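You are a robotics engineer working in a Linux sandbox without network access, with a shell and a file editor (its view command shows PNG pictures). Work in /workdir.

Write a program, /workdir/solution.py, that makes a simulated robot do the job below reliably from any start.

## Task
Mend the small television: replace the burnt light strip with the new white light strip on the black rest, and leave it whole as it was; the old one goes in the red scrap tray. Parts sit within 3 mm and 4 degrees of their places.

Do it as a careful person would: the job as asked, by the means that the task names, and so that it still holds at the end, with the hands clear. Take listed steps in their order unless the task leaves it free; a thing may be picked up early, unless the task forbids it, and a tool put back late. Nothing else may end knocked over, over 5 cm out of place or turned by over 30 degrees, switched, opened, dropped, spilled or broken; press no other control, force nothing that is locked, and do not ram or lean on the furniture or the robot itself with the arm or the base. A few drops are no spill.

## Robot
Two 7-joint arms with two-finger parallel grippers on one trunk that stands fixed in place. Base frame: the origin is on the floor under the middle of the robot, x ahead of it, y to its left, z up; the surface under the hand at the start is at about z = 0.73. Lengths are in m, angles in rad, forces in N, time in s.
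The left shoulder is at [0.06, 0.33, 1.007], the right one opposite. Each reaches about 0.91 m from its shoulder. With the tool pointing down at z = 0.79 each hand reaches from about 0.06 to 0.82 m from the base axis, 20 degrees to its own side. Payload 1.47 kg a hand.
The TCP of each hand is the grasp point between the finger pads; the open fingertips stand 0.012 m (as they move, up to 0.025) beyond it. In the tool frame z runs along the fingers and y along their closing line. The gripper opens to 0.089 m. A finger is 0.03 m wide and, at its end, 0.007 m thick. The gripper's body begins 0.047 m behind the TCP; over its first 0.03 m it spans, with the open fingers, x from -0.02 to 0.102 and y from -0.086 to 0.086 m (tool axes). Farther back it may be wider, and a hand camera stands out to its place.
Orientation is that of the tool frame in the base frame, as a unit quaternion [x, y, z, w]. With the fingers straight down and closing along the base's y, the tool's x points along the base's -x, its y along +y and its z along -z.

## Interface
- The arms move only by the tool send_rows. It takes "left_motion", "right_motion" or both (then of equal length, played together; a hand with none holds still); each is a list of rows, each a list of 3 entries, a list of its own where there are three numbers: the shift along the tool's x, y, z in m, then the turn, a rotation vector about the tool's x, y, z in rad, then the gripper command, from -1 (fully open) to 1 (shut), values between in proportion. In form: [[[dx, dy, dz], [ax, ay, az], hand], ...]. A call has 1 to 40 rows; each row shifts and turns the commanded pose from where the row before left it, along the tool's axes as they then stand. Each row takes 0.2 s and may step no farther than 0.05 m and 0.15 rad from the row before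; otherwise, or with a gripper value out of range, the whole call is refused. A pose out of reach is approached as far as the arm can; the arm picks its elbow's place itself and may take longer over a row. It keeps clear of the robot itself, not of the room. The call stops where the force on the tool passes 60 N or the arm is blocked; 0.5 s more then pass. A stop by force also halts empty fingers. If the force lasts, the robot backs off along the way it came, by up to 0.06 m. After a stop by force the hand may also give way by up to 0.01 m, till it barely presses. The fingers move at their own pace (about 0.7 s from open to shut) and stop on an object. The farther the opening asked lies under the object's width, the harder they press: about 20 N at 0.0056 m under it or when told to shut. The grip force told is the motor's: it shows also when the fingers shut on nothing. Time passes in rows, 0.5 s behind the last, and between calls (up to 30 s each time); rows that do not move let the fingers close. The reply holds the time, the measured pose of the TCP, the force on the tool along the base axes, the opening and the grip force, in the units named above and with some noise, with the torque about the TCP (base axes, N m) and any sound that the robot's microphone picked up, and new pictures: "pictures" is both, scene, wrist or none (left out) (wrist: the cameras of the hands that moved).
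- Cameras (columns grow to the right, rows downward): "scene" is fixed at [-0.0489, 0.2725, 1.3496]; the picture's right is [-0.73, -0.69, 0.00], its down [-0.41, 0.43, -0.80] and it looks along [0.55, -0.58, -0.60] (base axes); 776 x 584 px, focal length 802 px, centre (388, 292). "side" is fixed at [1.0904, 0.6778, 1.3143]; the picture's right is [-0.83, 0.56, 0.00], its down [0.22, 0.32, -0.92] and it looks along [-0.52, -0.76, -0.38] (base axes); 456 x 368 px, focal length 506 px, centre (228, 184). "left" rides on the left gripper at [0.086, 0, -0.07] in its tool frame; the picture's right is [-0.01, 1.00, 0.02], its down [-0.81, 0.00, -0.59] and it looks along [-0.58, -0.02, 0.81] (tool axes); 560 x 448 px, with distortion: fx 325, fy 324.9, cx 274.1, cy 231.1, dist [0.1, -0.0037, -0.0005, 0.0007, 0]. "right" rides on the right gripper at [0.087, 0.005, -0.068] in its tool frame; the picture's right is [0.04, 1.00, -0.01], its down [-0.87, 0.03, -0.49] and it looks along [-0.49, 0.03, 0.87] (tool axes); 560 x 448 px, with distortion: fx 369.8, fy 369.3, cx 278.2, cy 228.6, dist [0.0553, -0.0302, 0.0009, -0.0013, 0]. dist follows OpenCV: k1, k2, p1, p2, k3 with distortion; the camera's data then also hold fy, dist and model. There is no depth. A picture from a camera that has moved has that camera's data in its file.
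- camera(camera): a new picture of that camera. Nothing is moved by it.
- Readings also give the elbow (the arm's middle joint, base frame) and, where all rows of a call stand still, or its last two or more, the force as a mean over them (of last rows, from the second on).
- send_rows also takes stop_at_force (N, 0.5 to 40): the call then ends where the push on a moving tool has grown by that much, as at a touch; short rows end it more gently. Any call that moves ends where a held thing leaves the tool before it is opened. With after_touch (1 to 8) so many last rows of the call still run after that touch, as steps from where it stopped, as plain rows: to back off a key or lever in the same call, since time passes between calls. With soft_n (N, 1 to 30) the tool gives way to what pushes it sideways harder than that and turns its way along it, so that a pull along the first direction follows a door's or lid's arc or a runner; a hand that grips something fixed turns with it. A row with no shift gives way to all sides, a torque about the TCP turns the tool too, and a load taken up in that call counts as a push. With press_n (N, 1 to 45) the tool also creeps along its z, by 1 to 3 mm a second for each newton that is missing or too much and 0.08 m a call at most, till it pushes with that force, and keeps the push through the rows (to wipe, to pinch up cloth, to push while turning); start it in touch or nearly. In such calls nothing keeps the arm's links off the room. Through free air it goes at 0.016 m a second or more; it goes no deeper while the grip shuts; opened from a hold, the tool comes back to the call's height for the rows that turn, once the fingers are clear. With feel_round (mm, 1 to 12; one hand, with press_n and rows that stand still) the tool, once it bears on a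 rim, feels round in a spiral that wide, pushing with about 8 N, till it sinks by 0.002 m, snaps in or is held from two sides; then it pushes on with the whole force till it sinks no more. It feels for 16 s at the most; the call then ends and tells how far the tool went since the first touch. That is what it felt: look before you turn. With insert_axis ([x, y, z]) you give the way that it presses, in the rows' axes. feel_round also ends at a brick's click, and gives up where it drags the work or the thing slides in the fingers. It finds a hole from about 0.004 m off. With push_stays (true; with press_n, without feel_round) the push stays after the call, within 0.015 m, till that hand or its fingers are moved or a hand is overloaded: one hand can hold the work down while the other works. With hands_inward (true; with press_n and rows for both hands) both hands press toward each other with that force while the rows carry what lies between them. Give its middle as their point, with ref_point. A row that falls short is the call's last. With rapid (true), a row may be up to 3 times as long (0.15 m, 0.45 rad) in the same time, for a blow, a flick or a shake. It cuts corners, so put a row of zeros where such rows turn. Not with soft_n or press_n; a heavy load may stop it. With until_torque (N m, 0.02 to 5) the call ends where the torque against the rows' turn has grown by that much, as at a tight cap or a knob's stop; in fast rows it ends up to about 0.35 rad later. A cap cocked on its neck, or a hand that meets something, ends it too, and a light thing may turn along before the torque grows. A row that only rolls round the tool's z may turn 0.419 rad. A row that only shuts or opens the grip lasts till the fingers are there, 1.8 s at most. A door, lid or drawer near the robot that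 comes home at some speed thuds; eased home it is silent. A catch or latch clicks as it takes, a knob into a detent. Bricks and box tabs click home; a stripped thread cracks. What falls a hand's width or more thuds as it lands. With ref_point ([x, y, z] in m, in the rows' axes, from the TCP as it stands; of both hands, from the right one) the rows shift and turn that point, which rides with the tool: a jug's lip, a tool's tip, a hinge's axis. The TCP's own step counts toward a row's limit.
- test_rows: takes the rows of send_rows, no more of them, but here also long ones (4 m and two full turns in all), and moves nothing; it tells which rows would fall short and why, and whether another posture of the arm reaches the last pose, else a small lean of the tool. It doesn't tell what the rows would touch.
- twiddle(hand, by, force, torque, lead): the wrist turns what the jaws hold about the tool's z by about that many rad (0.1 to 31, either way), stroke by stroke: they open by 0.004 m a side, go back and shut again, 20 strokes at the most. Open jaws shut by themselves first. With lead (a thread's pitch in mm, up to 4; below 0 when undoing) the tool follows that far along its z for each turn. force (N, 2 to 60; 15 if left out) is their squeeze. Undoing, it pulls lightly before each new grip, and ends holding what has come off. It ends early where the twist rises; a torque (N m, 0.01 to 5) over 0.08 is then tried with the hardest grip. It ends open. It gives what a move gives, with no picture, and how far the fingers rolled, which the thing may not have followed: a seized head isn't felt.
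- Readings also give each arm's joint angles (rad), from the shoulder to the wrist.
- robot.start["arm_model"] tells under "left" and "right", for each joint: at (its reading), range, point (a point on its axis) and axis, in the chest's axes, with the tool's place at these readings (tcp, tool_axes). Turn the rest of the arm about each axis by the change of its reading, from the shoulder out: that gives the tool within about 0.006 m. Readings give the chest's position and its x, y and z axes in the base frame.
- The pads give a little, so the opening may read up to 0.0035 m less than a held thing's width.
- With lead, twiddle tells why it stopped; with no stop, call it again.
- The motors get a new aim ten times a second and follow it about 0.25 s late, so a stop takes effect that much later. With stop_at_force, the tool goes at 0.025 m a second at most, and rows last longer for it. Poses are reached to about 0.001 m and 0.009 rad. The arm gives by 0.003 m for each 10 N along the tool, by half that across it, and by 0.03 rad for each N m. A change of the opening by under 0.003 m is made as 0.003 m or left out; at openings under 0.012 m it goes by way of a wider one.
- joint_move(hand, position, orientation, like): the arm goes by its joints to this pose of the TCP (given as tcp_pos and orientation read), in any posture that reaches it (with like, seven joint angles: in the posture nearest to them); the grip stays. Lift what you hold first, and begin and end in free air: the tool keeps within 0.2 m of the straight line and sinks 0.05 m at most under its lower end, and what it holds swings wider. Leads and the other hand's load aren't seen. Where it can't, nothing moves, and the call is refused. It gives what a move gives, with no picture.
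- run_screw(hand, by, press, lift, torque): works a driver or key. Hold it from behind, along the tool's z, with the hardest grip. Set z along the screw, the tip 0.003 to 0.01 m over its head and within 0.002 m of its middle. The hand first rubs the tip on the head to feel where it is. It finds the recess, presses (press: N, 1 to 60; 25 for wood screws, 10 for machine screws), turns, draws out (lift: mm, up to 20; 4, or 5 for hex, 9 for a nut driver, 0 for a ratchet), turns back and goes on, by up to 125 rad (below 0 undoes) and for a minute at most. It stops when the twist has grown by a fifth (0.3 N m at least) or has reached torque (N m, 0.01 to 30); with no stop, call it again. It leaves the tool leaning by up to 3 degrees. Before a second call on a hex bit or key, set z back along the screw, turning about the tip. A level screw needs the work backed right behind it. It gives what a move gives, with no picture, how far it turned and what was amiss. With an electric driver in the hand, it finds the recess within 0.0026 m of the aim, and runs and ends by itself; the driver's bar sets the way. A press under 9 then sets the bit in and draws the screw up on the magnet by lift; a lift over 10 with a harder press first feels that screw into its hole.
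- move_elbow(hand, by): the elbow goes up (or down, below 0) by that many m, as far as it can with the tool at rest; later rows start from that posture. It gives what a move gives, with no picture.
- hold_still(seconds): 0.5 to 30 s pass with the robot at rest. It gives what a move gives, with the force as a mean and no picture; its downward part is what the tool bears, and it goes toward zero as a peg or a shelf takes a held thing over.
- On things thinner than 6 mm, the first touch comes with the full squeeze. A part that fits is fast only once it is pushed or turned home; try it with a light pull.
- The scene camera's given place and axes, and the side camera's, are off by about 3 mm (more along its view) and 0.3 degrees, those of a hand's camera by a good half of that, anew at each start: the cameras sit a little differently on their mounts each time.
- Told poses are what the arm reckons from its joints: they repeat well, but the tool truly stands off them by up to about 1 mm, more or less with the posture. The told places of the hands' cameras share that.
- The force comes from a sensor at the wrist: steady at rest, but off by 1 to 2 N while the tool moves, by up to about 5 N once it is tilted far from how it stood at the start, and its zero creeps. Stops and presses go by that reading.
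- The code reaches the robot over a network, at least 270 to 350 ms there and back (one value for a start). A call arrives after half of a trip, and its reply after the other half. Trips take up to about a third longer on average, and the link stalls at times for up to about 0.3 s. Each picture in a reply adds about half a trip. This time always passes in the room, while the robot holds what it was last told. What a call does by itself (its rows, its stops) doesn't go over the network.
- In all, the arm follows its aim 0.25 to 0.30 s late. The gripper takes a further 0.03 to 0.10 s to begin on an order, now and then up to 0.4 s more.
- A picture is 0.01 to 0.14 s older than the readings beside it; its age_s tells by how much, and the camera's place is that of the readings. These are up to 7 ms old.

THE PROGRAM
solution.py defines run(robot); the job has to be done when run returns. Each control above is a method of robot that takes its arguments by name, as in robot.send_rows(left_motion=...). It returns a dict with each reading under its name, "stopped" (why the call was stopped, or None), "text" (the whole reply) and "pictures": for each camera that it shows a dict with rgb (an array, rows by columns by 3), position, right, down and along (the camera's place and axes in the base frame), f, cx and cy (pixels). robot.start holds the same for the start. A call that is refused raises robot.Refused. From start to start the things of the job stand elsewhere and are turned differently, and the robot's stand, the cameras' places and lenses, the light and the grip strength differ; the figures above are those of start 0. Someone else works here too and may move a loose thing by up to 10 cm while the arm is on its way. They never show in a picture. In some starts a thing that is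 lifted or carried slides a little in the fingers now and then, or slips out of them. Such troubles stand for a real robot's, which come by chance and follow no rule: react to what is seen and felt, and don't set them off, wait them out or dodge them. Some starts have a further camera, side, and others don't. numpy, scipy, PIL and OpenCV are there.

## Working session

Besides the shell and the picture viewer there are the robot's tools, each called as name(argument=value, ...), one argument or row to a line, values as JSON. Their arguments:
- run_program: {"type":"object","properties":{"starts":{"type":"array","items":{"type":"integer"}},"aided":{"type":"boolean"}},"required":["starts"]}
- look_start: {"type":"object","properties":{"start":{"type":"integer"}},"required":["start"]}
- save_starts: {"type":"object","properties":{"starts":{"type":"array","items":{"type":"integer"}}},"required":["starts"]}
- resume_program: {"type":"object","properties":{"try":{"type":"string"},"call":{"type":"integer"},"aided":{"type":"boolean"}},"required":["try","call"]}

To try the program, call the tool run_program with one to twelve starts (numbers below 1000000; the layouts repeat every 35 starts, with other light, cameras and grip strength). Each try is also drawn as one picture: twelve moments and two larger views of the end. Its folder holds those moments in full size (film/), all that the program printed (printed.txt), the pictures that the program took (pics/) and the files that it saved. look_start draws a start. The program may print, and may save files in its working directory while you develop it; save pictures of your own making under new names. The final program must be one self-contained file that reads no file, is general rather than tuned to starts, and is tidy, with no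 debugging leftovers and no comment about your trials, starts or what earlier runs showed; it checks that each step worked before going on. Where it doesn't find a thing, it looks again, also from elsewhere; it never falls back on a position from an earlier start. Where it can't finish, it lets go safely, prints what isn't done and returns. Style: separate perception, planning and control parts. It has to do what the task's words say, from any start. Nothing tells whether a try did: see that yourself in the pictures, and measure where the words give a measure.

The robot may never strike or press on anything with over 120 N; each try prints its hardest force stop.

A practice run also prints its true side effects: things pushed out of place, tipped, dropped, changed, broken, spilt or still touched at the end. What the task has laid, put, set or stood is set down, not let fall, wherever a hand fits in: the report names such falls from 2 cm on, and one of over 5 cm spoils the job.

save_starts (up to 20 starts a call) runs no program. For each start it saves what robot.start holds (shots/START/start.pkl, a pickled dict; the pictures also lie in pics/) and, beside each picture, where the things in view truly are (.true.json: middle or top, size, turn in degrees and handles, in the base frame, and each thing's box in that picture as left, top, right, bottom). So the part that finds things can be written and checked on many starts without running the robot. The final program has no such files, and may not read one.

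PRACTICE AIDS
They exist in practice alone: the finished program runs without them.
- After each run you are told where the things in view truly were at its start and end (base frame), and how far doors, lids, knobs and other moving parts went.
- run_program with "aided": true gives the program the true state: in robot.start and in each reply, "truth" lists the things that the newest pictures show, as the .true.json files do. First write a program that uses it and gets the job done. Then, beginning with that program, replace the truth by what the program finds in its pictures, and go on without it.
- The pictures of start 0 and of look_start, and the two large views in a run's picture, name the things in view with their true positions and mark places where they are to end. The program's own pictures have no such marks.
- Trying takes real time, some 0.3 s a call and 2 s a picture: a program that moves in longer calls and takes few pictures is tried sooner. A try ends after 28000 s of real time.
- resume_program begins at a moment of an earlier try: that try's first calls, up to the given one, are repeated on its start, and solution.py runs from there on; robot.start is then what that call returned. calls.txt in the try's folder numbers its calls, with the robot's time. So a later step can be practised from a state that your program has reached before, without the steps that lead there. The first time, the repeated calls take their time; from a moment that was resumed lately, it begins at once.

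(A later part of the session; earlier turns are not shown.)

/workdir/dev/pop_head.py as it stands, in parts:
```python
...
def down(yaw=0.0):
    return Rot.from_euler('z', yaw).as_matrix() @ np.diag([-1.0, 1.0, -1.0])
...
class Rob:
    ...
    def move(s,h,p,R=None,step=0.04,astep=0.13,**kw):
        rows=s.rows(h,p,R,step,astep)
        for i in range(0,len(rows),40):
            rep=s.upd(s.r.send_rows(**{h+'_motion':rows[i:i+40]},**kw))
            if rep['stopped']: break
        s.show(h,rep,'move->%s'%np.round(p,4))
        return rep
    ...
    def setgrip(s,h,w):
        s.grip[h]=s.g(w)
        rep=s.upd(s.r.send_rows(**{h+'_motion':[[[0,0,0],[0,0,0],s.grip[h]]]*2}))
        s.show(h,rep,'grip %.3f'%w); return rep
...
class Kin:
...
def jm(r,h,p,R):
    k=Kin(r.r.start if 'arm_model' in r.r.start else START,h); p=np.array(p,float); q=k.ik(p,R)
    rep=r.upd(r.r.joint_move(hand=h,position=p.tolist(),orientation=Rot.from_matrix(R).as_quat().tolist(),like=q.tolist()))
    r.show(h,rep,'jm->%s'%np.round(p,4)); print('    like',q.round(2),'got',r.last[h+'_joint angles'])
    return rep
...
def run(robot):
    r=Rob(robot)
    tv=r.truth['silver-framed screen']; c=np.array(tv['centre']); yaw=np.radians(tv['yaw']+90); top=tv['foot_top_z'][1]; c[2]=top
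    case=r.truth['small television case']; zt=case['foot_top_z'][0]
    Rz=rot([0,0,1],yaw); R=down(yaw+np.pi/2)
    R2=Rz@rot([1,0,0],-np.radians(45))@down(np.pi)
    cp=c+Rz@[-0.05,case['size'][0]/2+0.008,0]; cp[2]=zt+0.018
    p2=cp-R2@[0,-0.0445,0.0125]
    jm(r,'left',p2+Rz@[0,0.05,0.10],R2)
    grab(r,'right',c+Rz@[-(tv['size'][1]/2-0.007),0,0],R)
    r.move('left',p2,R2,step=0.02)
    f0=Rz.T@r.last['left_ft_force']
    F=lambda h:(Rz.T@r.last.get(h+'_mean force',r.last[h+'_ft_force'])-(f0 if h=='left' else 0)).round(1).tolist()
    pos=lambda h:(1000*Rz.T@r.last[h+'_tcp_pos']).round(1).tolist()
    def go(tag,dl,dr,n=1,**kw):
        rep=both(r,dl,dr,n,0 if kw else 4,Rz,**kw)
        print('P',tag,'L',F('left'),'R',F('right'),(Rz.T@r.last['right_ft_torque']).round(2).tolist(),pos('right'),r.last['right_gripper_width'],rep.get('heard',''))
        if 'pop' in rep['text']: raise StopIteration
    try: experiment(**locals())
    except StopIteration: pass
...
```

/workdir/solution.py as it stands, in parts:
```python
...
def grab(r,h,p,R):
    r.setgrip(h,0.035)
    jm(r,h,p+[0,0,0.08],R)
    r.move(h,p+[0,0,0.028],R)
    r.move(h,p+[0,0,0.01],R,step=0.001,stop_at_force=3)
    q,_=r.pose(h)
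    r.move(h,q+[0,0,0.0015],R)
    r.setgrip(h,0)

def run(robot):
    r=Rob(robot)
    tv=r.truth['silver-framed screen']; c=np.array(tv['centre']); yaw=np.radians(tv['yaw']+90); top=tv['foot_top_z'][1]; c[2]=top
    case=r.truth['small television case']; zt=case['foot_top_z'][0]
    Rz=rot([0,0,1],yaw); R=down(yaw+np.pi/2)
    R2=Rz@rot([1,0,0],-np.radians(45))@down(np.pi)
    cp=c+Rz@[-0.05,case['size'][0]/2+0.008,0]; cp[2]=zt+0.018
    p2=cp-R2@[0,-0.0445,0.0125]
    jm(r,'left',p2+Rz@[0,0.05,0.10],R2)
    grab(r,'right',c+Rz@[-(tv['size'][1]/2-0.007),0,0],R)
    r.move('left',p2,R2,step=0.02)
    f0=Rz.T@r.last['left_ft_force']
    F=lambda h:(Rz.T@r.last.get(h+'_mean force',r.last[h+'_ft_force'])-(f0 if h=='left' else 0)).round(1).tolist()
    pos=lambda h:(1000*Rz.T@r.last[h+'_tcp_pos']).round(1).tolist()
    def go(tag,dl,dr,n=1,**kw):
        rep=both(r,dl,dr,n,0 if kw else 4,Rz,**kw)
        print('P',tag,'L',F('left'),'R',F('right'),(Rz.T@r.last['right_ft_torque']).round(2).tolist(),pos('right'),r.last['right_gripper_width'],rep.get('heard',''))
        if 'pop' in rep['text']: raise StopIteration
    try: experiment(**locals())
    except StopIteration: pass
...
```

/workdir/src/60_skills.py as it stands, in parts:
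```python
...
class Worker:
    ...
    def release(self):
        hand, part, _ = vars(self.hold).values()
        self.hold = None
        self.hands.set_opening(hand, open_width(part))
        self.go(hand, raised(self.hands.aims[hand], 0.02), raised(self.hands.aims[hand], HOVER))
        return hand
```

run_program(
  starts=[35,70],
  aided=true,
)

```text
start 35: the program ran to its end; ended at 85 s after 40 calls; force stops 1, the hardest at 86 N; side effects: bl pan is still touched; bl screen is still touched; picture: runs/022_start35/film.png
truly, at the start (base frame, m): small television case middle [0.565, -0.144, 0.748], turned -106.0 degrees; white light strip middle [0.427, -0.045, 0.747], turned -119.0 degrees; silver-framed screen middle [0.565, -0.144, 0.776], turned -106.0 degrees; scrap top [0.356, -0.425, 0.733], turned -92.0 degrees; black rest middle [0.427, -0.045, 0.736], turned -119.0 degrees; red scrap tray middle [0.356, -0.425, 0.74], turned -92.0 degrees
truly, at the end (base frame, m): small television case middle [0.56, -0.161, 0.748], turned -108.0 degrees; white light strip middle [0.427, -0.045, 0.747], turned -119.0 degrees; silver-framed screen middle [0.56, -0.161, 0.776], turned -108.0 degrees; scrap top [0.356, -0.425, 0.733], turned -92.0 degrees; black rest middle [0.427, -0.045, 0.736], turned -119.0 degrees; red scrap tray middle [0.356, -0.425, 0.74], turned -92.0 degrees; backlight leaflet middle [0.813, -0.287, 0.855], turned -84.0 degrees; red valve middle [0.803, 0.309, 0.77], turned -123.0 degrees
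P touch L [0.2, -0.2, -0.0] R [0.1, -0.1, 0.2] [0.6, 0.03, 0.07] [506.8, 16.4, 807.7] 0.0136 
P press L [-10.2, 4.2, 21.8] R [2.3, -0.1, -0.2] [0.6, 0.01, 0.08] [506.9, 16.4, 807.7] 0.0136 
P up L [-9.7, 3.8, 21.7] R [4.2, 1.3, -3.7] [0.61, -0.03, 0.04] [507.4, 15.9, 807.7] 0.0136 
P up L [-8.9, 3.2, 21.5] R [5.7, 2.6, -7.7] [-0.23, -0.09, -0.23] [507.6, 15.5, 807.8] 0.0136 
P up L [-8.4, 2.6, 21.3] R [7.3, 2.1, -11.1] [-0.21, -0.11, -0.28] [507.4, 15.1, 807.9] 0.0136 
P up L [-8.1, 1.6, 21.1] R [7.6, 2.4, -14.2] [0.47, -0.14, -0.19] [506.6, 13.9, 808.2] 0.0136 
P up L [-8.1, 1.2, 21.1] R [8.2, 2.8, -16.2] [0.01, -0.22, -0.32] [506.3, 13.7, 808.2] 0.0136 
P up L [-8.3, 1.1, 21.6] R [8.3, 2.5, -19.1] [0.04, -0.21, -0.34] [506.3, 13.9, 808.8] 0.0136 
P up L [-8.5, 0.4, 22.3] R [8.6, 2.9, -22.4] [-0.23, -0.2, -0.37] [505.9, 13.1, 809.9] 0.0136 
P up L [-8.6, 0.2, 22.8] R [8.9, 3.1, -23.7] [-0.26, -0.18, -0.39] [505.7, 13.0, 810.9] 0.0136 
P up L [-9.2, -0.1, 23.7] R [9.1, 2.7, -24.6] [-0.28, -0.18, -0.41] [505.5, 12.3, 812.5] 0.0136 
P near L [0.1, -0.2, -0.2] R [0.1, -2.2, 3.2] [-0.0, 0.04, 0.0] [582.8, -130.1, 814.5] 0.0 
P squeeze L [0.1, -0.1, -0.1] R [-0.1, -2.1, 3.0] [0.07, -0.01, -0.01] [582.7, -126.9, 814.8] 0.0 
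P squeeze L [0.0, -0.2, 0.1] R [-0.4, -2.3, 2.9] [0.02, -0.0, 0.01] [582.5, -124.3, 814.5] 0.0 
P squeeze L [-0.9, 2.4, 0.4] R [0.6, -2.0, 2.7] [0.01, -0.01, -0.01] [582.6, -121.1, 814.7] 0.0 
P squeeze L [-2.4, 5.0, 1.1] R [-0.0, -2.3, 3.2] [-0.01, -0.03, -0.01] [582.2, -118.0, 814.7] 0.0 
P squeeze L [-0.9, 6.1, -0.2] R [0.2, -2.5, 3.2] [0.01, -0.05, 0.0] [582.5, -115.0, 814.6] 0.0 
P squeeze L [-0.6, 7.3, -0.5] R [-0.1, -3.0, 3.6] [-0.02, -0.02, -0.01] [582.5, -112.0, 814.6] 0.0 
P squeeze L [-1.2, 5.4, -0.3] R [-0.1, -2.3, 3.3] [-0.06, -0.04, 0.01] [582.0, -108.6, 814.6] 0.0 
P squeeze L [-1.0, 6.6, -0.2] R [-0.1, -2.5, 3.4] [-0.02, 0.01, -0.01] [582.2, -105.5, 814.6] 0.0

start 70: the program ran to its end; ended at 82 s after 40 calls; force stops 0; side effects: bl pan is still touched; bl screen is still touched; picture: runs/022_start70/film.png
truly, at the start (base frame, m): small television case middle [0.565, -0.144, 0.748], turned -106.0 degrees; white light strip middle [0.427, -0.045, 0.747], turned -119.0 degrees; silver-framed screen middle [0.565, -0.144, 0.776], turned -106.0 degrees; scrap top [0.356, -0.425, 0.733], turned -92.0 degrees; red scrap tray middle [0.356, -0.425, 0.74], turned -92.0 degrees; black rest middle [0.427, -0.045, 0.736], turned -119.0 degrees; backlight leaflet middle [0.813, -0.287, 0.855], turned -84.0 degrees
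truly, at the end (base frame, m): small television case middle [0.566, -0.146, 0.748], turned -106.0 degrees; white light strip middle [0.427, -0.045, 0.747], turned -119.0 degrees; silver-framed screen middle [0.566, -0.146, 0.776], turned -106.0 degrees; scrap top [0.356, -0.425, 0.733], turned -92.0 degrees; black rest middle [0.427, -0.045, 0.736], turned -119.0 degrees; red scrap tray middle [0.356, -0.425, 0.74], turned -92.0 degrees; backlight leaflet middle [0.813, -0.287, 0.855], turned -84.0 degrees
P touch L [-0.3, 0.0, -0.1] R [-0.7, -0.0, 0.8] [0.56, 0.01, 0.05] [506.6, 17.5, 807.5] 0.0136 
P press L [-10.7, 4.5, 21.8] R [1.7, 0.2, 0.4] [-0.14, 0.01, 0.01] [506.6, 17.4, 807.5] 0.0136 
P up L [-10.6, 4.4, 21.9] R [3.6, 1.5, -4.5] [0.53, -0.08, 0.04] [506.7, 17.4, 807.5] 0.0136 
P up L [-10.4, 4.2, 21.9] R [5.2, 3.0, -8.5] [-0.07, -0.09, 0.0] [506.8, 17.3, 807.6] 0.0136 
P up L [-8.8, 3.4, 21.3] R [6.6, 4.2, -12.5] [-0.32, -0.18, -0.17] [507.1, 17.2, 807.9] 0.0136 
P up L [-8.4, 3.0, 21.1] R [6.6, 3.2, -13.8] [0.12, -0.11, -0.13] [507.2, 17.0, 808.0] 0.0136 
P up L [-8.1, 2.3, 20.9] R [7.5, 3.8, -17.3] [0.16, -0.13, -0.03] [506.8, 16.3, 808.2] 0.0136 
P up L [-7.8, 1.1, 20.6] R [7.8, 3.5, -20.6] [0.24, -0.13, -0.14] [506.4, 15.0, 808.3] 0.0136 
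P up L [-8.2, 0.8, 21.2] R [8.4, 3.6, -22.9] [0.0, -0.26, -0.26] [506.2, 14.9, 809.2] 0.0136 
P up L [-8.8, 0.5, 22.1] R [9.0, 3.3, -24.8] [-0.13, -0.24, -0.26] [505.4, 14.3, 810.2] 0.0136 
P up L [-9.1, 0.5, 22.7] R [9.0, 3.2, -25.5] [-0.16, -0.16, -0.32] [505.2, 14.1, 811.3] 0.0136 
P near L [-0.1, -0.1, -0.2] R [-10.2, -11.3, 29.5] [0.12, 0.22, 0.22] [585.6, -132.9, 814.2] 0.0 
P squeeze L [0.0, -0.0, -0.2] R [-9.2, -13.6, 29.4] [0.04, 0.22, 0.21] [586.0, -132.0, 814.4] 0.0 
P squeeze L [-1.3, 4.1, 1.4] R [-5.3, -13.0, 27.3] [0.11, 0.09, 0.14] [587.8, -128.8, 814.3] 0.0 
P squeeze L [-0.8, 6.2, 0.5] R [-6.0, -17.7, 28.8] [-0.04, 0.08, 0.12] [587.9, -128.5, 814.4] 0.0 
P squeeze L [-3.1, 9.5, 1.8] R [-5.1, -19.2, 28.8] [-0.07, 0.15, 0.08] [588.4, -127.6, 814.2] 0.0 
P squeeze L [-5.2, 12.9, 3.1] R [-3.1, -18.9, 27.7] [-0.12, 0.07, 0.06] [589.0, -124.0, 814.5] 0.0 
P squeeze L [-4.7, 15.4, 2.2] R [-3.3, -18.8, 27.7] [-0.14, 0.05, 0.06] [589.3, -120.4, 814.6] 0.0 
P squeeze L [-6.8, 18.0, 3.2] R [-2.8, -19.5, 28.7] [-0.16, 0.09, 0.05] [589.9, -117.7, 814.4] 0.0 
P squeeze L [-6.8, 20.3, 3.7] R [-2.2, -18.0, 26.7] [-0.21, 0.08, 0.03] [590.0, -114.1, 814.4] 0.0
```

View /workdir/runs/021_start70/film/11_44s.png

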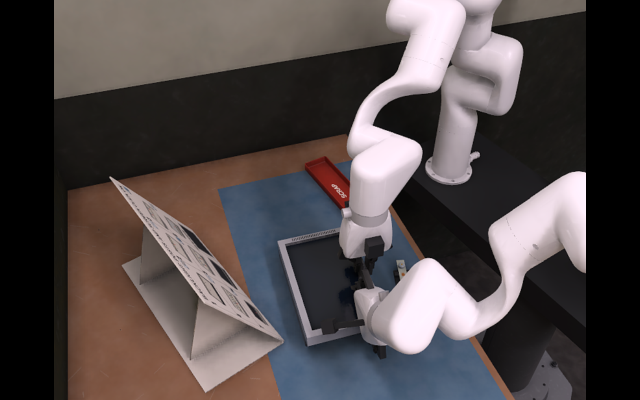

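```bash
cd /workdir && sed 's/^    grab(r,.right.,c+Rz.*$//' dev/pop_head.py > solution.py; cat >> solution.py <<'E'
O=[0,0,0]
def experiment(go,r,c,Rz,R2,p2,R,tv,**k):
    r.setgrip('right',0); r.move('left',p2+Rz@[0.05,0,0],R2)
    q=c+Rz@[0,-0.1315-0.025,0.025-0.015]
    jm(r,'right',q+[0,0,0.05],R); r.move('right',q,R,step=0.01)
    go('near',[0,-0.008,0],[0,0.009,0],4)
    for i in range(8): go('squeeze',[0,-0.003,0],[0,0.003,0],2)
E
```

```text
(no output)
```

run_program(
  starts=[0],
  aided=true,
)

```text
start 0: the program ran to its end; ended at 32 s after 15 calls; force stops 0; side effects: bl pan is still touched; bl screen is still touched; picture: runs/023_start0/film.png
truly, at the start (base frame, m): small television case middle [0.565, -0.144, 0.748], turned -106.0 degrees; white light strip middle [0.427, -0.045, 0.747], turned -119.0 degrees; silver-framed screen middle [0.565, -0.144, 0.776], turned -106.0 degrees; scrap top [0.356, -0.425, 0.733], turned -92.0 degrees; red scrap tray middle [0.356, -0.425, 0.74], turned -92.0 degrees; black rest middle [0.427, -0.045, 0.736], turned -119.0 degrees; backlight leaflet middle [0.813, -0.287, 0.855], turned -84.0 degrees
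truly, at the end (base frame, m): small television case middle [0.569, -0.141, 0.748], turned -106.0 degrees; white light strip middle [0.427, -0.045, 0.747], turned -119.0 degrees; silver-framed screen middle [0.569, -0.141, 0.776], turned -106.0 degrees; scrap top [0.356, -0.425, 0.733], turned -92.0 degrees; black rest middle [0.427, -0.045, 0.736], turned -119.0 degrees; red scrap tray middle [0.356, -0.425, 0.74], turned -92.0 degrees; backlight leaflet middle [0.813, -0.287, 0.855], turned -84.0 degrees
P near L [0.2, 0.3, -0.1] R [-0.0, -0.1, 0.2] [0.02, -0.01, 0.0] [582.7, -129.9, 800.5] 0.0 
P squeeze L [0.5, 1.5, -0.8] R [-0.7, -3.9, 1.2] [-0.06, 0.02, 0.0] [582.8, -129.7, 800.4] 0.0 
P squeeze L [-1.8, 5.6, 0.0] R [-1.1, -9.4, 2.4] [-0.08, -0.05, 0.0] [582.8, -129.6, 800.5] 0.0 
P squeeze L [-1.6, 8.7, -0.7] R [-1.3, -12.4, 3.0] [-0.1, -0.09, 0.01] [583.4, -129.5, 800.6] 0.0 
P squeeze L [-2.1, 11.8, -0.1] R [-0.8, -16.4, 3.3] [-0.17, -0.12, 0.01] [583.7, -128.9, 800.6] 0.0 
P squeeze L [-1.8, 15.3, 0.2] R [-1.2, -19.1, 3.8] [-0.21, -0.03, 0.04] [584.5, -127.6, 800.6] 0.0 
P squeeze L [-3.1, 18.4, -0.1] R [-0.6, -22.7, 4.1] [-0.26, 0.07, 0.01] [584.9, -127.0, 800.6] 0.0 
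P squeeze L [-2.7, 21.7, 0.3] R [0.3, -25.9, 4.4] [-0.31, -0.19, 0.02] [585.4, -126.0, 800.2] 0.0 
P squeeze L [-3.1, 24.4, 0.7] R [-1.0, -29.5, 5.8] [-0.28, -0.04, 0.06] [585.8, -125.5, 800.2] 0.0
```

```bash
cd /workdir && python - <<'E'
s=open('dev/pop_head.py').read()
s=s.replace("p2=cp-R2@[0,-0.0445,0.0125]","cp[2]+=0.004; p2=cp-R2@[0,0.007,0.025]; r.setgrip('left',0)")
s=s.replace("R=down(yaw+np.pi/2)","R=down(yaw-np.pi/2)").replace("-0.007),0,0],R)","-0.007),0.05,0],R)")
s=s.replace("pos('right'),r.last","pos('left'),pos('right'),r.last")
open('dev/pop_head2.py','w').write(s)
E
cat dev/pop_head2.py > solution.py; cat >> solution.py <<'E'
O=[0,0,0]
def experiment(go,**k):
    go('touch',[0,-0.02,0],O,20,stop_at_force=5)
    go('push',[0,-0.005,-0.002],O,2)
    for i in range(5): go('down',[0,0,-0.002],[0,0,0.0003],2)
    for i in range(12): go('up',O,[0,0,0.001,0,0.002,0],1)
E
```

```text
(no output)
```

run_program(
  starts=[35,70],
  aided=true,
)

```text
start 35: the program ran to its end; ended at 61 s after 28 calls; force stops 0; side effects: bl screen is still touched; bl pan is still touched; picture: runs/024_start35/film.png
truly, at the start (base frame, m): small television case middle [0.565, -0.144, 0.748], turned -106.0 degrees; white light strip middle [0.427, -0.045, 0.747], turned -119.0 degrees; silver-framed screen middle [0.565, -0.144, 0.776], turned -106.0 degrees; scrap top [0.356, -0.425, 0.733], turned -92.0 degrees; black rest middle [0.427, -0.045, 0.736], turned -119.0 degrees; red scrap tray middle [0.356, -0.425, 0.74], turned -92.0 degrees
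truly, at the end (base frame, m): small television case middle [0.561, -0.146, 0.753], turned -106.0 degrees; white light strip middle [0.427, -0.045, 0.747], turned -119.0 degrees; silver-framed screen middle [0.563, -0.146, 0.78], turned -106.0 degrees; scrap top [0.356, -0.425, 0.733], turned -92.0 degrees; black rest middle [0.427, -0.045, 0.736], turned -119.0 degrees; backlight leaflet middle [0.813, -0.287, 0.855], turned -84.0 degrees; red scrap tray middle [0.356, -0.425, 0.74], turned -92.0 degrees; red valve middle [0.803, 0.309, 0.77], turned -123.0 degrees; black metal valve middle [0.817, 0.366, 0.768], turned -63.0 degrees
P touch L [0.1, -0.3, -0.3] R [-0.2, 0.1, -0.4] [-0.16, 0.11, -0.09] [533.3, 167.7, 762.6] [506.8, 66.4, 807.3] 0.0136 
P push L [-0.2, 3.3, -1.3] R [0.0, -2.0, 0.3] [-0.16, -0.2, -0.04] [533.6, 166.1, 761.1] [506.8, 66.1, 807.3] 0.0136 
P down L [0.5, 2.9, 0.1] R [-0.1, -2.6, 0.3] [-0.24, 0.23, -0.06] [533.6, 165.6, 760.6] [506.8, 66.1, 807.3] 0.0136 
P down L [-0.4, 3.7, 1.9] R [0.1, -2.8, 0.2] [0.08, -0.11, -0.15] [533.8, 165.6, 759.1] [506.9, 66.0, 807.3] 0.0136 
P down L [-0.4, 3.7, 2.0] R [0.1, -2.8, 0.2] [0.09, -0.09, -0.15] [534.0, 165.4, 757.9] [506.9, 66.0, 807.3] 0.0136 
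P down L [-0.2, 3.7, 2.1] R [-0.2, -3.0, -0.3] [-0.18, 0.05, 0.0] [534.3, 165.5, 755.3] [506.9, 66.0, 807.3] 0.0136 
P down L [-0.4, 3.8, 2.0] R [-0.3, -3.1, -0.4] [-0.01, -0.18, -0.2] [534.4, 165.5, 753.7] [506.9, 66.0, 807.3] 0.0136 
P up L [-0.3, 3.7, 1.9] R [0.1, -2.7, -0.9] [-0.02, 0.12, -0.1] [534.4, 165.4, 753.6] [506.9, 66.0, 807.3] 0.0136 
P up L [-0.3, 3.5, 1.6] R [0.2, -2.5, -3.0] [0.04, -0.01, 0.05] [534.4, 165.2, 753.4] [506.8, 65.7, 807.5] 0.0136 
P up L [-0.4, 3.2, 1.5] R [1.3, -2.8, -3.9] [0.25, 0.05, 0.11] [534.2, 164.9, 753.3] [506.9, 65.5, 808.0] 0.0136 
P up L [-0.4, 2.9, 1.4] R [0.8, -2.9, -4.5] [0.26, 0.19, 0.03] [534.1, 164.6, 753.3] [506.9, 65.3, 809.0] 0.0136 
P up L [-0.6, 2.8, 1.4] R [1.7, -2.8, -9.0] [-0.03, 0.16, -0.09] [533.8, 164.5, 753.2] [506.5, 65.0, 809.7] 0.0136 
P up L [-0.3, 2.7, 1.4] R [0.7, -2.8, -8.6] [-0.29, 0.18, 0.01] [534.0, 164.4, 753.2] [506.8, 65.2, 810.9] 0.0136 
P up L [-0.3, 2.9, 1.4] R [1.3, -2.9, -9.0] [-0.19, 0.28, 0.0] [534.0, 164.4, 753.2] [506.9, 65.3, 811.5] 0.0136 
P up L [-0.1, 2.8, 1.4] R [0.6, -3.4, -9.0] [-0.11, 0.25, 0.03] [534.1, 164.5, 753.2] [507.0, 65.3, 812.6] 0.0136 
P up L [-0.2, 2.9, 1.2] R [0.9, -3.8, -8.7] [0.23, 0.28, -0.02] [534.0, 164.9, 752.6] [506.3, 65.5, 814.2] 0.0136 
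P up L [-0.2, 2.8, 1.4] R [0.8, -3.1, -8.8] [-0.27, 0.18, -0.18] [533.9, 164.5, 752.7] [506.5, 65.1, 814.8] 0.0136 
P up L [0.2, 2.9, 1.3] R [0.5, -3.4, -8.2] [-0.05, 0.25, -0.03] [534.2, 164.7, 752.7] [507.0, 65.3, 815.4] 0.0136 
P up L [0.3, 2.7, 0.9] R [0.4, -3.4, -8.8] [-0.12, 0.28, 0.08] [533.9, 164.5, 752.4] [506.7, 65.1, 816.7] 0.0136

start 70: the program ran to its end; ended at 61 s after 28 calls; force stops 0; side effects: bl screen is still touched; bl pan is still touched; picture: runs/024_start70/film.png
truly, at the start (base frame, m): small television case middle [0.565, -0.144, 0.748], turned -106.0 degrees; white light strip middle [0.427, -0.045, 0.747], turned -119.0 degrees; silver-framed screen middle [0.565, -0.144, 0.776], turned -106.0 degrees; scrap top [0.356, -0.425, 0.733], turned -92.0 degrees; red scrap tray middle [0.356, -0.425, 0.74], turned -92.0 degrees; black rest middle [0.427, -0.045, 0.736], turned -119.0 degrees; backlight leaflet middle [0.813, -0.287, 0.855], turned -84.0 degrees
truly, at the end (base frame, m): small television case middle [0.562, -0.144, 0.754], turned -106.0 degrees; white light strip middle [0.427, -0.045, 0.747], turned -119.0 degrees; silver-framed screen middle [0.564, -0.144, 0.781], turned -106.0 degrees; scrap top [0.356, -0.425, 0.733], turned -92.0 degrees; black rest middle [0.427, -0.045, 0.736], turned -119.0 degrees; backlight leaflet middle [0.813, -0.287, 0.855], turned -84.0 degrees; red scrap tray middle [0.356, -0.425, 0.74], turned -92.0 degrees; black metal valve middle [0.817, 0.366, 0.768], turned -63.0 degrees
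P touch L [0.3, -0.1, 0.3] R [-0.1, 0.1, 0.1] [-0.27, 0.03, -0.16] [532.6, 169.1, 763.1] [506.7, 67.3, 807.1] 0.0136 
P push L [0.1, 3.5, -0.5] R [-0.2, -1.2, 0.8] [0.5, 0.02, 0.11] [532.8, 167.2, 761.4] [506.7, 67.1, 807.1] 0.0136 
P down L [0.9, 2.7, -0.9] R [-0.2, -1.6, 0.8] [0.04, 0.01, 0.04] [532.9, 165.8, 759.9] [506.6, 66.9, 807.3] 0.0136 
P down L [0.1, 2.5, 1.8] R [-0.1, -1.7, 0.8] [-0.55, 0.02, -0.23] [533.0, 165.6, 758.3] [506.6, 66.9, 807.3] 0.0136 
P down L [0.2, 3.6, 2.6] R [-0.0, -1.7, 0.8] [-0.57, 0.01, -0.21] [533.0, 165.6, 756.5] [506.6, 66.9, 807.3] 0.0136 
P down L [0.5, 2.5, 1.8] R [0.3, -0.6, -0.6] [0.06, -0.02, 0.05] [532.8, 165.3, 754.7] [506.5, 66.7, 807.3] 0.0136 
P down L [0.3, 2.6, 1.9] R [-0.7, -2.8, -4.0] [-0.51, -0.0, -0.22] [532.8, 165.3, 752.0] [506.6, 66.8, 807.3] 0.0136 
P up L [0.4, 2.6, 1.7] R [-0.3, -2.6, -6.6] [-0.02, 0.02, 0.04] [532.8, 165.3, 751.8] [506.6, 66.8, 807.4] 0.0136 
P up L [0.3, 2.6, 1.7] R [0.3, -2.7, -7.7] [0.01, 0.1, 0.04] [532.8, 165.2, 751.8] [507.1, 67.0, 808.2] 0.0136 
P up L [0.3, 2.6, 1.8] R [0.5, -2.7, -8.1] [-0.2, 0.09, -0.13] [532.8, 165.2, 751.9] [507.2, 66.8, 809.0] 0.0136 
P up L [0.1, 2.7, 1.7] R [1.4, -3.2, -9.0] [0.05, 0.09, -0.06] [532.7, 165.2, 751.8] [507.3, 66.7, 810.0] 0.0136 
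P up L [0.1, 2.3, 1.4] R [0.4, -2.8, -8.5] [-0.24, 0.05, -0.1] [532.7, 165.0, 751.8] [507.2, 66.5, 811.3] 0.0136 
P up L [-0.1, 2.3, 1.4] R [1.7, -2.9, -9.6] [-0.5, 0.02, -0.07] [532.7, 165.0, 751.9] [507.1, 66.6, 811.9] 0.0136 
P up L [0.1, 2.5, 1.5] R [1.9, -2.8, -9.7] [-0.06, 0.11, -0.01] [532.9, 165.3, 752.0] [507.2, 67.0, 813.1] 0.0136 
P up L [-0.3, 2.2, 1.3] R [2.1, -2.2, -9.8] [-0.08, 0.14, -0.03] [532.6, 164.9, 751.9] [507.1, 66.3, 814.1] 0.0136 
P up L [0.0, 2.1, 1.3] R [1.1, -2.5, -9.5] [-0.22, 0.14, 0.13] [532.7, 164.9, 752.0] [507.3, 66.5, 814.9] 0.0136 
P up L [-0.2, 1.6, 1.0] R [2.2, -2.4, -9.7] [-0.3, 0.13, 0.02] [532.7, 164.9, 751.8] [507.0, 66.4, 815.8] 0.0136 
P up L [0.2, 1.8, 1.2] R [1.1, -2.5, -9.4] [0.18, 0.26, 0.05] [532.9, 165.2, 752.0] [507.1, 66.6, 817.5] 0.0136 
P up L [0.2, 2.4, 1.3] R [1.8, -2.8, -9.5] [-0.01, 0.13, -0.09] [532.8, 165.4, 752.0] [507.0, 66.8, 817.8] 0.0136
```

```bash
cd /workdir
python - <<'E'
s=open('dev/pop_head2.py').read()
s=s.replace("np.radians(45)","np.radians(55)").replace("cp=c+Rz@[-0.05,","cp=c+Rz@[-0.066,").replace("cp[2]+=0.004","cp[2]+=0.006")
s=s.replace("-0.007),0.05,0],R)","-0.007),tv['size'][0]/2-0.0136-0.015-0.004,0],R)")
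s=s.replace("    r.move(h,q+[0,0,0.0015],R)\n","    r.move(h,q+[0,0,0.0015],R); r.move(h,q+[0,0,0.0015]-0.007*R[:,0],R,step=0.001,stop_at_force=2)\n")
s=s.replace("pos('left'),pos('right'),r.last","pos('left')[1:],pos('right')[1:],r.last")
open('dev/pop_head3.py','w').write(s)
E
grep -n "^def down" -A3 dev/pop_head3.py
cat dev/pop_head3.py > solution.py; cat >> solution.py <<'E'
O=[0,0,0]
def experiment(go,r,p2,R2,Rz,**k):
    r.move('left',p2+Rz@[0,-0.015,0],R2,step=0.001,stop_at_force=2.5)
    go('up',[0,-0.001,-0.003],[0,0,0.006,0.015,0.04,0],4)
    for i in range(9): go('ramp',[0,-0.0015,-0.0022],[0,0.0015,0.0008,0,0.003,0],3)
E
```

```text
4:def down(yaw=0.0):
5-    return Rot.from_euler('z', yaw).as_matrix() @ np.diag([-1.0, 1.0, -1.0])
6-def rot(axis, a):
7-    axis=np.array(axis,float)
```

```bash
cd /workdir && sed -i 's/R=down(yaw-np.pi\/2)/R=down(yaw+np.pi\/2)/' dev/pop_head3.py solution.py
```

```text
(no output)
```

run_program(
  starts=[35,70],
  aided=true,
)

```text
start 35: the program ran to its end; ended at 50 s after 21 calls; force stops 0; side effects: bl pan is still touched; bl screen is still touched; picture: runs/025_start35/film.png
truly, at the start (base frame, m): small television case middle [0.565, -0.144, 0.748], turned -106.0 degrees; white light strip middle [0.427, -0.045, 0.747], turned -119.0 degrees; silver-framed screen middle [0.565, -0.144, 0.776], turned -106.0 degrees; scrap top [0.356, -0.425, 0.733], turned -92.0 degrees; black rest middle [0.427, -0.045, 0.736], turned -119.0 degrees; red scrap tray middle [0.356, -0.425, 0.74], turned -92.0 degrees
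truly, at the end (base frame, m): small television case middle [0.564, -0.142, 0.751], turned -107.0 degrees; white light strip middle [0.427, -0.045, 0.747], turned -119.0 degrees; silver-framed screen middle [0.565, -0.142, 0.779], turned -107.0 degrees; scrap top [0.356, -0.425, 0.733], turned -92.0 degrees; black rest middle [0.427, -0.045, 0.736], turned -119.0 degrees; backlight leaflet middle [0.813, -0.287, 0.855], turned -84.0 degrees; red valve middle [0.803, 0.309, 0.77], turned -123.0 degrees; black metal valve middle [0.817, 0.366, 0.768], turned -63.0 degrees; red scrap tray middle [0.356, -0.425, 0.74], turned -92.0 degrees
P up L [-0.7, 0.1, -0.5] R [1.2, -1.5, -5.6] [-0.28, -0.11, 0.0] [169.6, 758.8] [120.2, 812.0] 0.0136 
P ramp L [-0.5, 1.3, 0.3] R [0.7, -2.6, -6.4] [-0.27, -0.06, -0.1] [169.5, 756.6] [121.2, 812.4] 0.0136 
P ramp L [-2.5, 5.2, 3.1] R [1.2, -3.6, -8.4] [-0.46, -0.15, -0.05] [169.5, 755.8] [121.4, 811.8] 0.0136 
P ramp L [-2.9, 6.7, 5.3] R [1.4, -5.2, -10.1] [-0.19, -0.22, 0.04] [169.8, 755.3] [121.6, 811.5] 0.0136 
P ramp L [-0.8, 7.2, 3.4] R [1.4, -7.4, -9.2] [-0.23, -0.09, -0.06] [169.4, 752.0] [122.1, 812.1] 0.0136 
P ramp L [-1.2, 8.8, 4.6] R [0.5, -9.0, -9.4] [0.11, -0.06, -0.02] [169.6, 750.8] [122.4, 812.5] 0.0136 
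P ramp L [-2.7, 11.2, 8.6] R [1.0, -10.7, -10.1] [-0.08, -0.21, -0.06] [169.7, 750.4] [122.8, 812.9] 0.0136 
P ramp L [-6.4, 13.6, 13.6] R [-0.0, -12.3, -9.7] [-0.02, -0.17, -0.07] [169.7, 750.4] [123.0, 813.0] 0.0136 
P ramp L [-8.1, 15.2, 17.8] R [0.8, -13.8, -10.8] [-0.09, -0.19, 0.01] [169.8, 750.3] [123.1, 813.0] 0.0136 
P ramp L [-11.3, 18.4, 22.8] R [0.2, -14.9, -11.7] [-0.08, -0.25, 0.02] [169.7, 750.3] [123.4, 813.1] 0.0136

start 70: the program ran to its end; ended at 37 s after 16 calls; force stops 0; side effects: bl pan is still touched; bl screen is still touched; picture: runs/025_start70/film.png
truly, at the start (base frame, m): small television case middle [0.565, -0.144, 0.748], turned -106.0 degrees; white light strip middle [0.427, -0.045, 0.747], turned -119.0 degrees; silver-framed screen middle [0.565, -0.144, 0.776], turned -106.0 degrees; scrap top [0.356, -0.425, 0.733], turned -92.0 degrees; red scrap tray middle [0.356, -0.425, 0.74], turned -92.0 degrees; black rest middle [0.427, -0.045, 0.736], turned -119.0 degrees; backlight leaflet middle [0.813, -0.287, 0.855], turned -84.0 degrees
truly, at the end (base frame, m): small television case middle [0.563, -0.143, 0.748], turned -106.0 degrees; white light strip middle [0.427, -0.045, 0.747], turned -119.0 degrees; silver-framed screen middle [0.565, -0.141, 0.783], turned -107.0 degrees; scrap top [0.356, -0.425, 0.733], turned -92.0 degrees; black rest middle [0.427, -0.045, 0.736], turned -119.0 degrees; backlight leaflet middle [0.813, -0.287, 0.855], turned -84.0 degrees; black metal valve middle [0.817, 0.366, 0.768], turned -63.0 degrees; red scrap tray middle [0.356, -0.425, 0.74], turned -92.0 degrees
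P up L [0.1, -0.1, -0.4] R [1.3, -1.7, -5.9] [-0.37, -0.23, 0.04] [169.9, 758.3] [119.2, 810.9] 0.0136 
P ramp L [0.4, 0.8, -0.2] R [1.2, -2.6, -6.3] [-0.35, -0.13, 0.08] [167.7, 755.9] [119.9, 811.3] 0.0136 
P ramp L [-0.5, 3.4, 2.0] R [1.7, -3.9, -8.1] [-0.3, -0.16, 0.18] [168.2, 754.6] [120.4, 810.9] 0.0136 
P ramp L [-1.1, 5.4, 3.8] R [0.6, -5.8, -8.6] [-0.38, -0.28, 0.01] [168.4, 754.1] [120.6, 810.8] 0.0136 
P ramp L [-0.4, 6.5, 3.2] R [0.3, -5.7, -1.4] [-0.21, 0.02, -0.21] [168.7, 751.1] [124.0, 817.2] 0.0136 pop
```

```bash
cd /workdir && ls -la . src dev && wc -l src/*.py
```

```text
.:
total 52
drwxr-xr-x  8 agent agent 4096 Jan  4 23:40 .
drwxr-xr-x 22 root  root  4096 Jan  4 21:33 ..
-rw-r--r--  1 agent agent  750 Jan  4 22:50 build.py
drwxr-xr-x  2 agent agent 4096 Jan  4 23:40 dev
drwxr-xr-x  2 agent agent 4096 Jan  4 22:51 pics
drwxr-xr-x 36 agent agent 4096 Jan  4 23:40 runs
drwxr-xr-x 57 agent agent 4096 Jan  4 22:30 shots
-rw-r--r--  1 agent agent 7083 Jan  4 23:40 solution.py
drwxr-xr-x  2 agent agent 4096 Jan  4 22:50 src
drwxr-xr-x  3 agent agent 4096 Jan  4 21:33 start0
-rw-r--r--  1 agent agent  927 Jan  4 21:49 summ.py

dev:
total 88
drwxr-xr-x 2 agent agent 4096 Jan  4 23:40 .
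drwxr-xr-x 8 agent agent 4096 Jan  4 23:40 ..
-rw-r--r-- 1 agent agent 2677 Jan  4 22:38 ba.py
-rw-r--r-- 1 agent agent 1148 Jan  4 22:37 env.py
-rw-r--r-- 1 agent agent 1954 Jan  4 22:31 fingers.py
-rw-r--r-- 1 agent agent 2774 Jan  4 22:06 kin0.py
-rw-r--r-- 1 agent agent 2636 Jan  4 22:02 lib0.py
-rw-r--r-- 1 agent agent  648 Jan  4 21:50 mont.py
-rw-r--r-- 1 agent agent 1279 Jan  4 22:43 ortho.py
-rw-r--r-- 1 agent agent 3342 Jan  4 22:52 plan.py
-rw-r--r-- 1 agent agent 6672 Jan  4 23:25 pop_head.py
-rw-r--r-- 1 agent agent 6719 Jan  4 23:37 pop_head2.py
-rw-r--r-- 1 agent agent 6826 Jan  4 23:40 pop_head3.py
-rw-r--r-- 1 agent agent  326 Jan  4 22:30 shots.py
-rw-r--r-- 1 agent agent  131 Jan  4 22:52 sub.py
-rw-r--r-- 1 agent agent 1153 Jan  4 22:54 t.py
-rw-r--r-- 1 agent agent 4510 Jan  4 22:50 tail.py
-rw-r--r-- 1 agent agent 1549 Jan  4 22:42 x.py

src:
total 96
drwxr-xr-x 2 agent agent  4096 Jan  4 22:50 .
drwxr-xr-x 8 agent agent  4096 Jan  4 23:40 ..
-rw-r--r-- 1 agent agent  3934 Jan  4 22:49 10_geometry.py
-rw-r--r-- 1 agent agent 11111 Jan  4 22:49 20_view.py
-rw-r--r-- 1 agent agent  8989 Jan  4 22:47 30_parts.py
-rw-r--r-- 1 agent agent  9393 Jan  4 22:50 35_finding.py
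-rw-r--r-- 1 agent agent 17404 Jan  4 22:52 40_planning.py
-rw-r--r-- 1 agent agent  4810 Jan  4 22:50 50_control.py
-rw-r--r-- 1 agent agent 10598 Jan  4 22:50 60_skills.py
-rw-r--r-- 1 agent agent  7037 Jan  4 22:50 70_job.py
  127 src/10_geometry.py
  230 src/20_view.py
  210 src/30_parts.py
  181 src/35_finding.py
  301 src/40_planning.py
  103 src/50_control.py
  222 src/60_skills.py
  143 src/70_job.py
 1517 total
```

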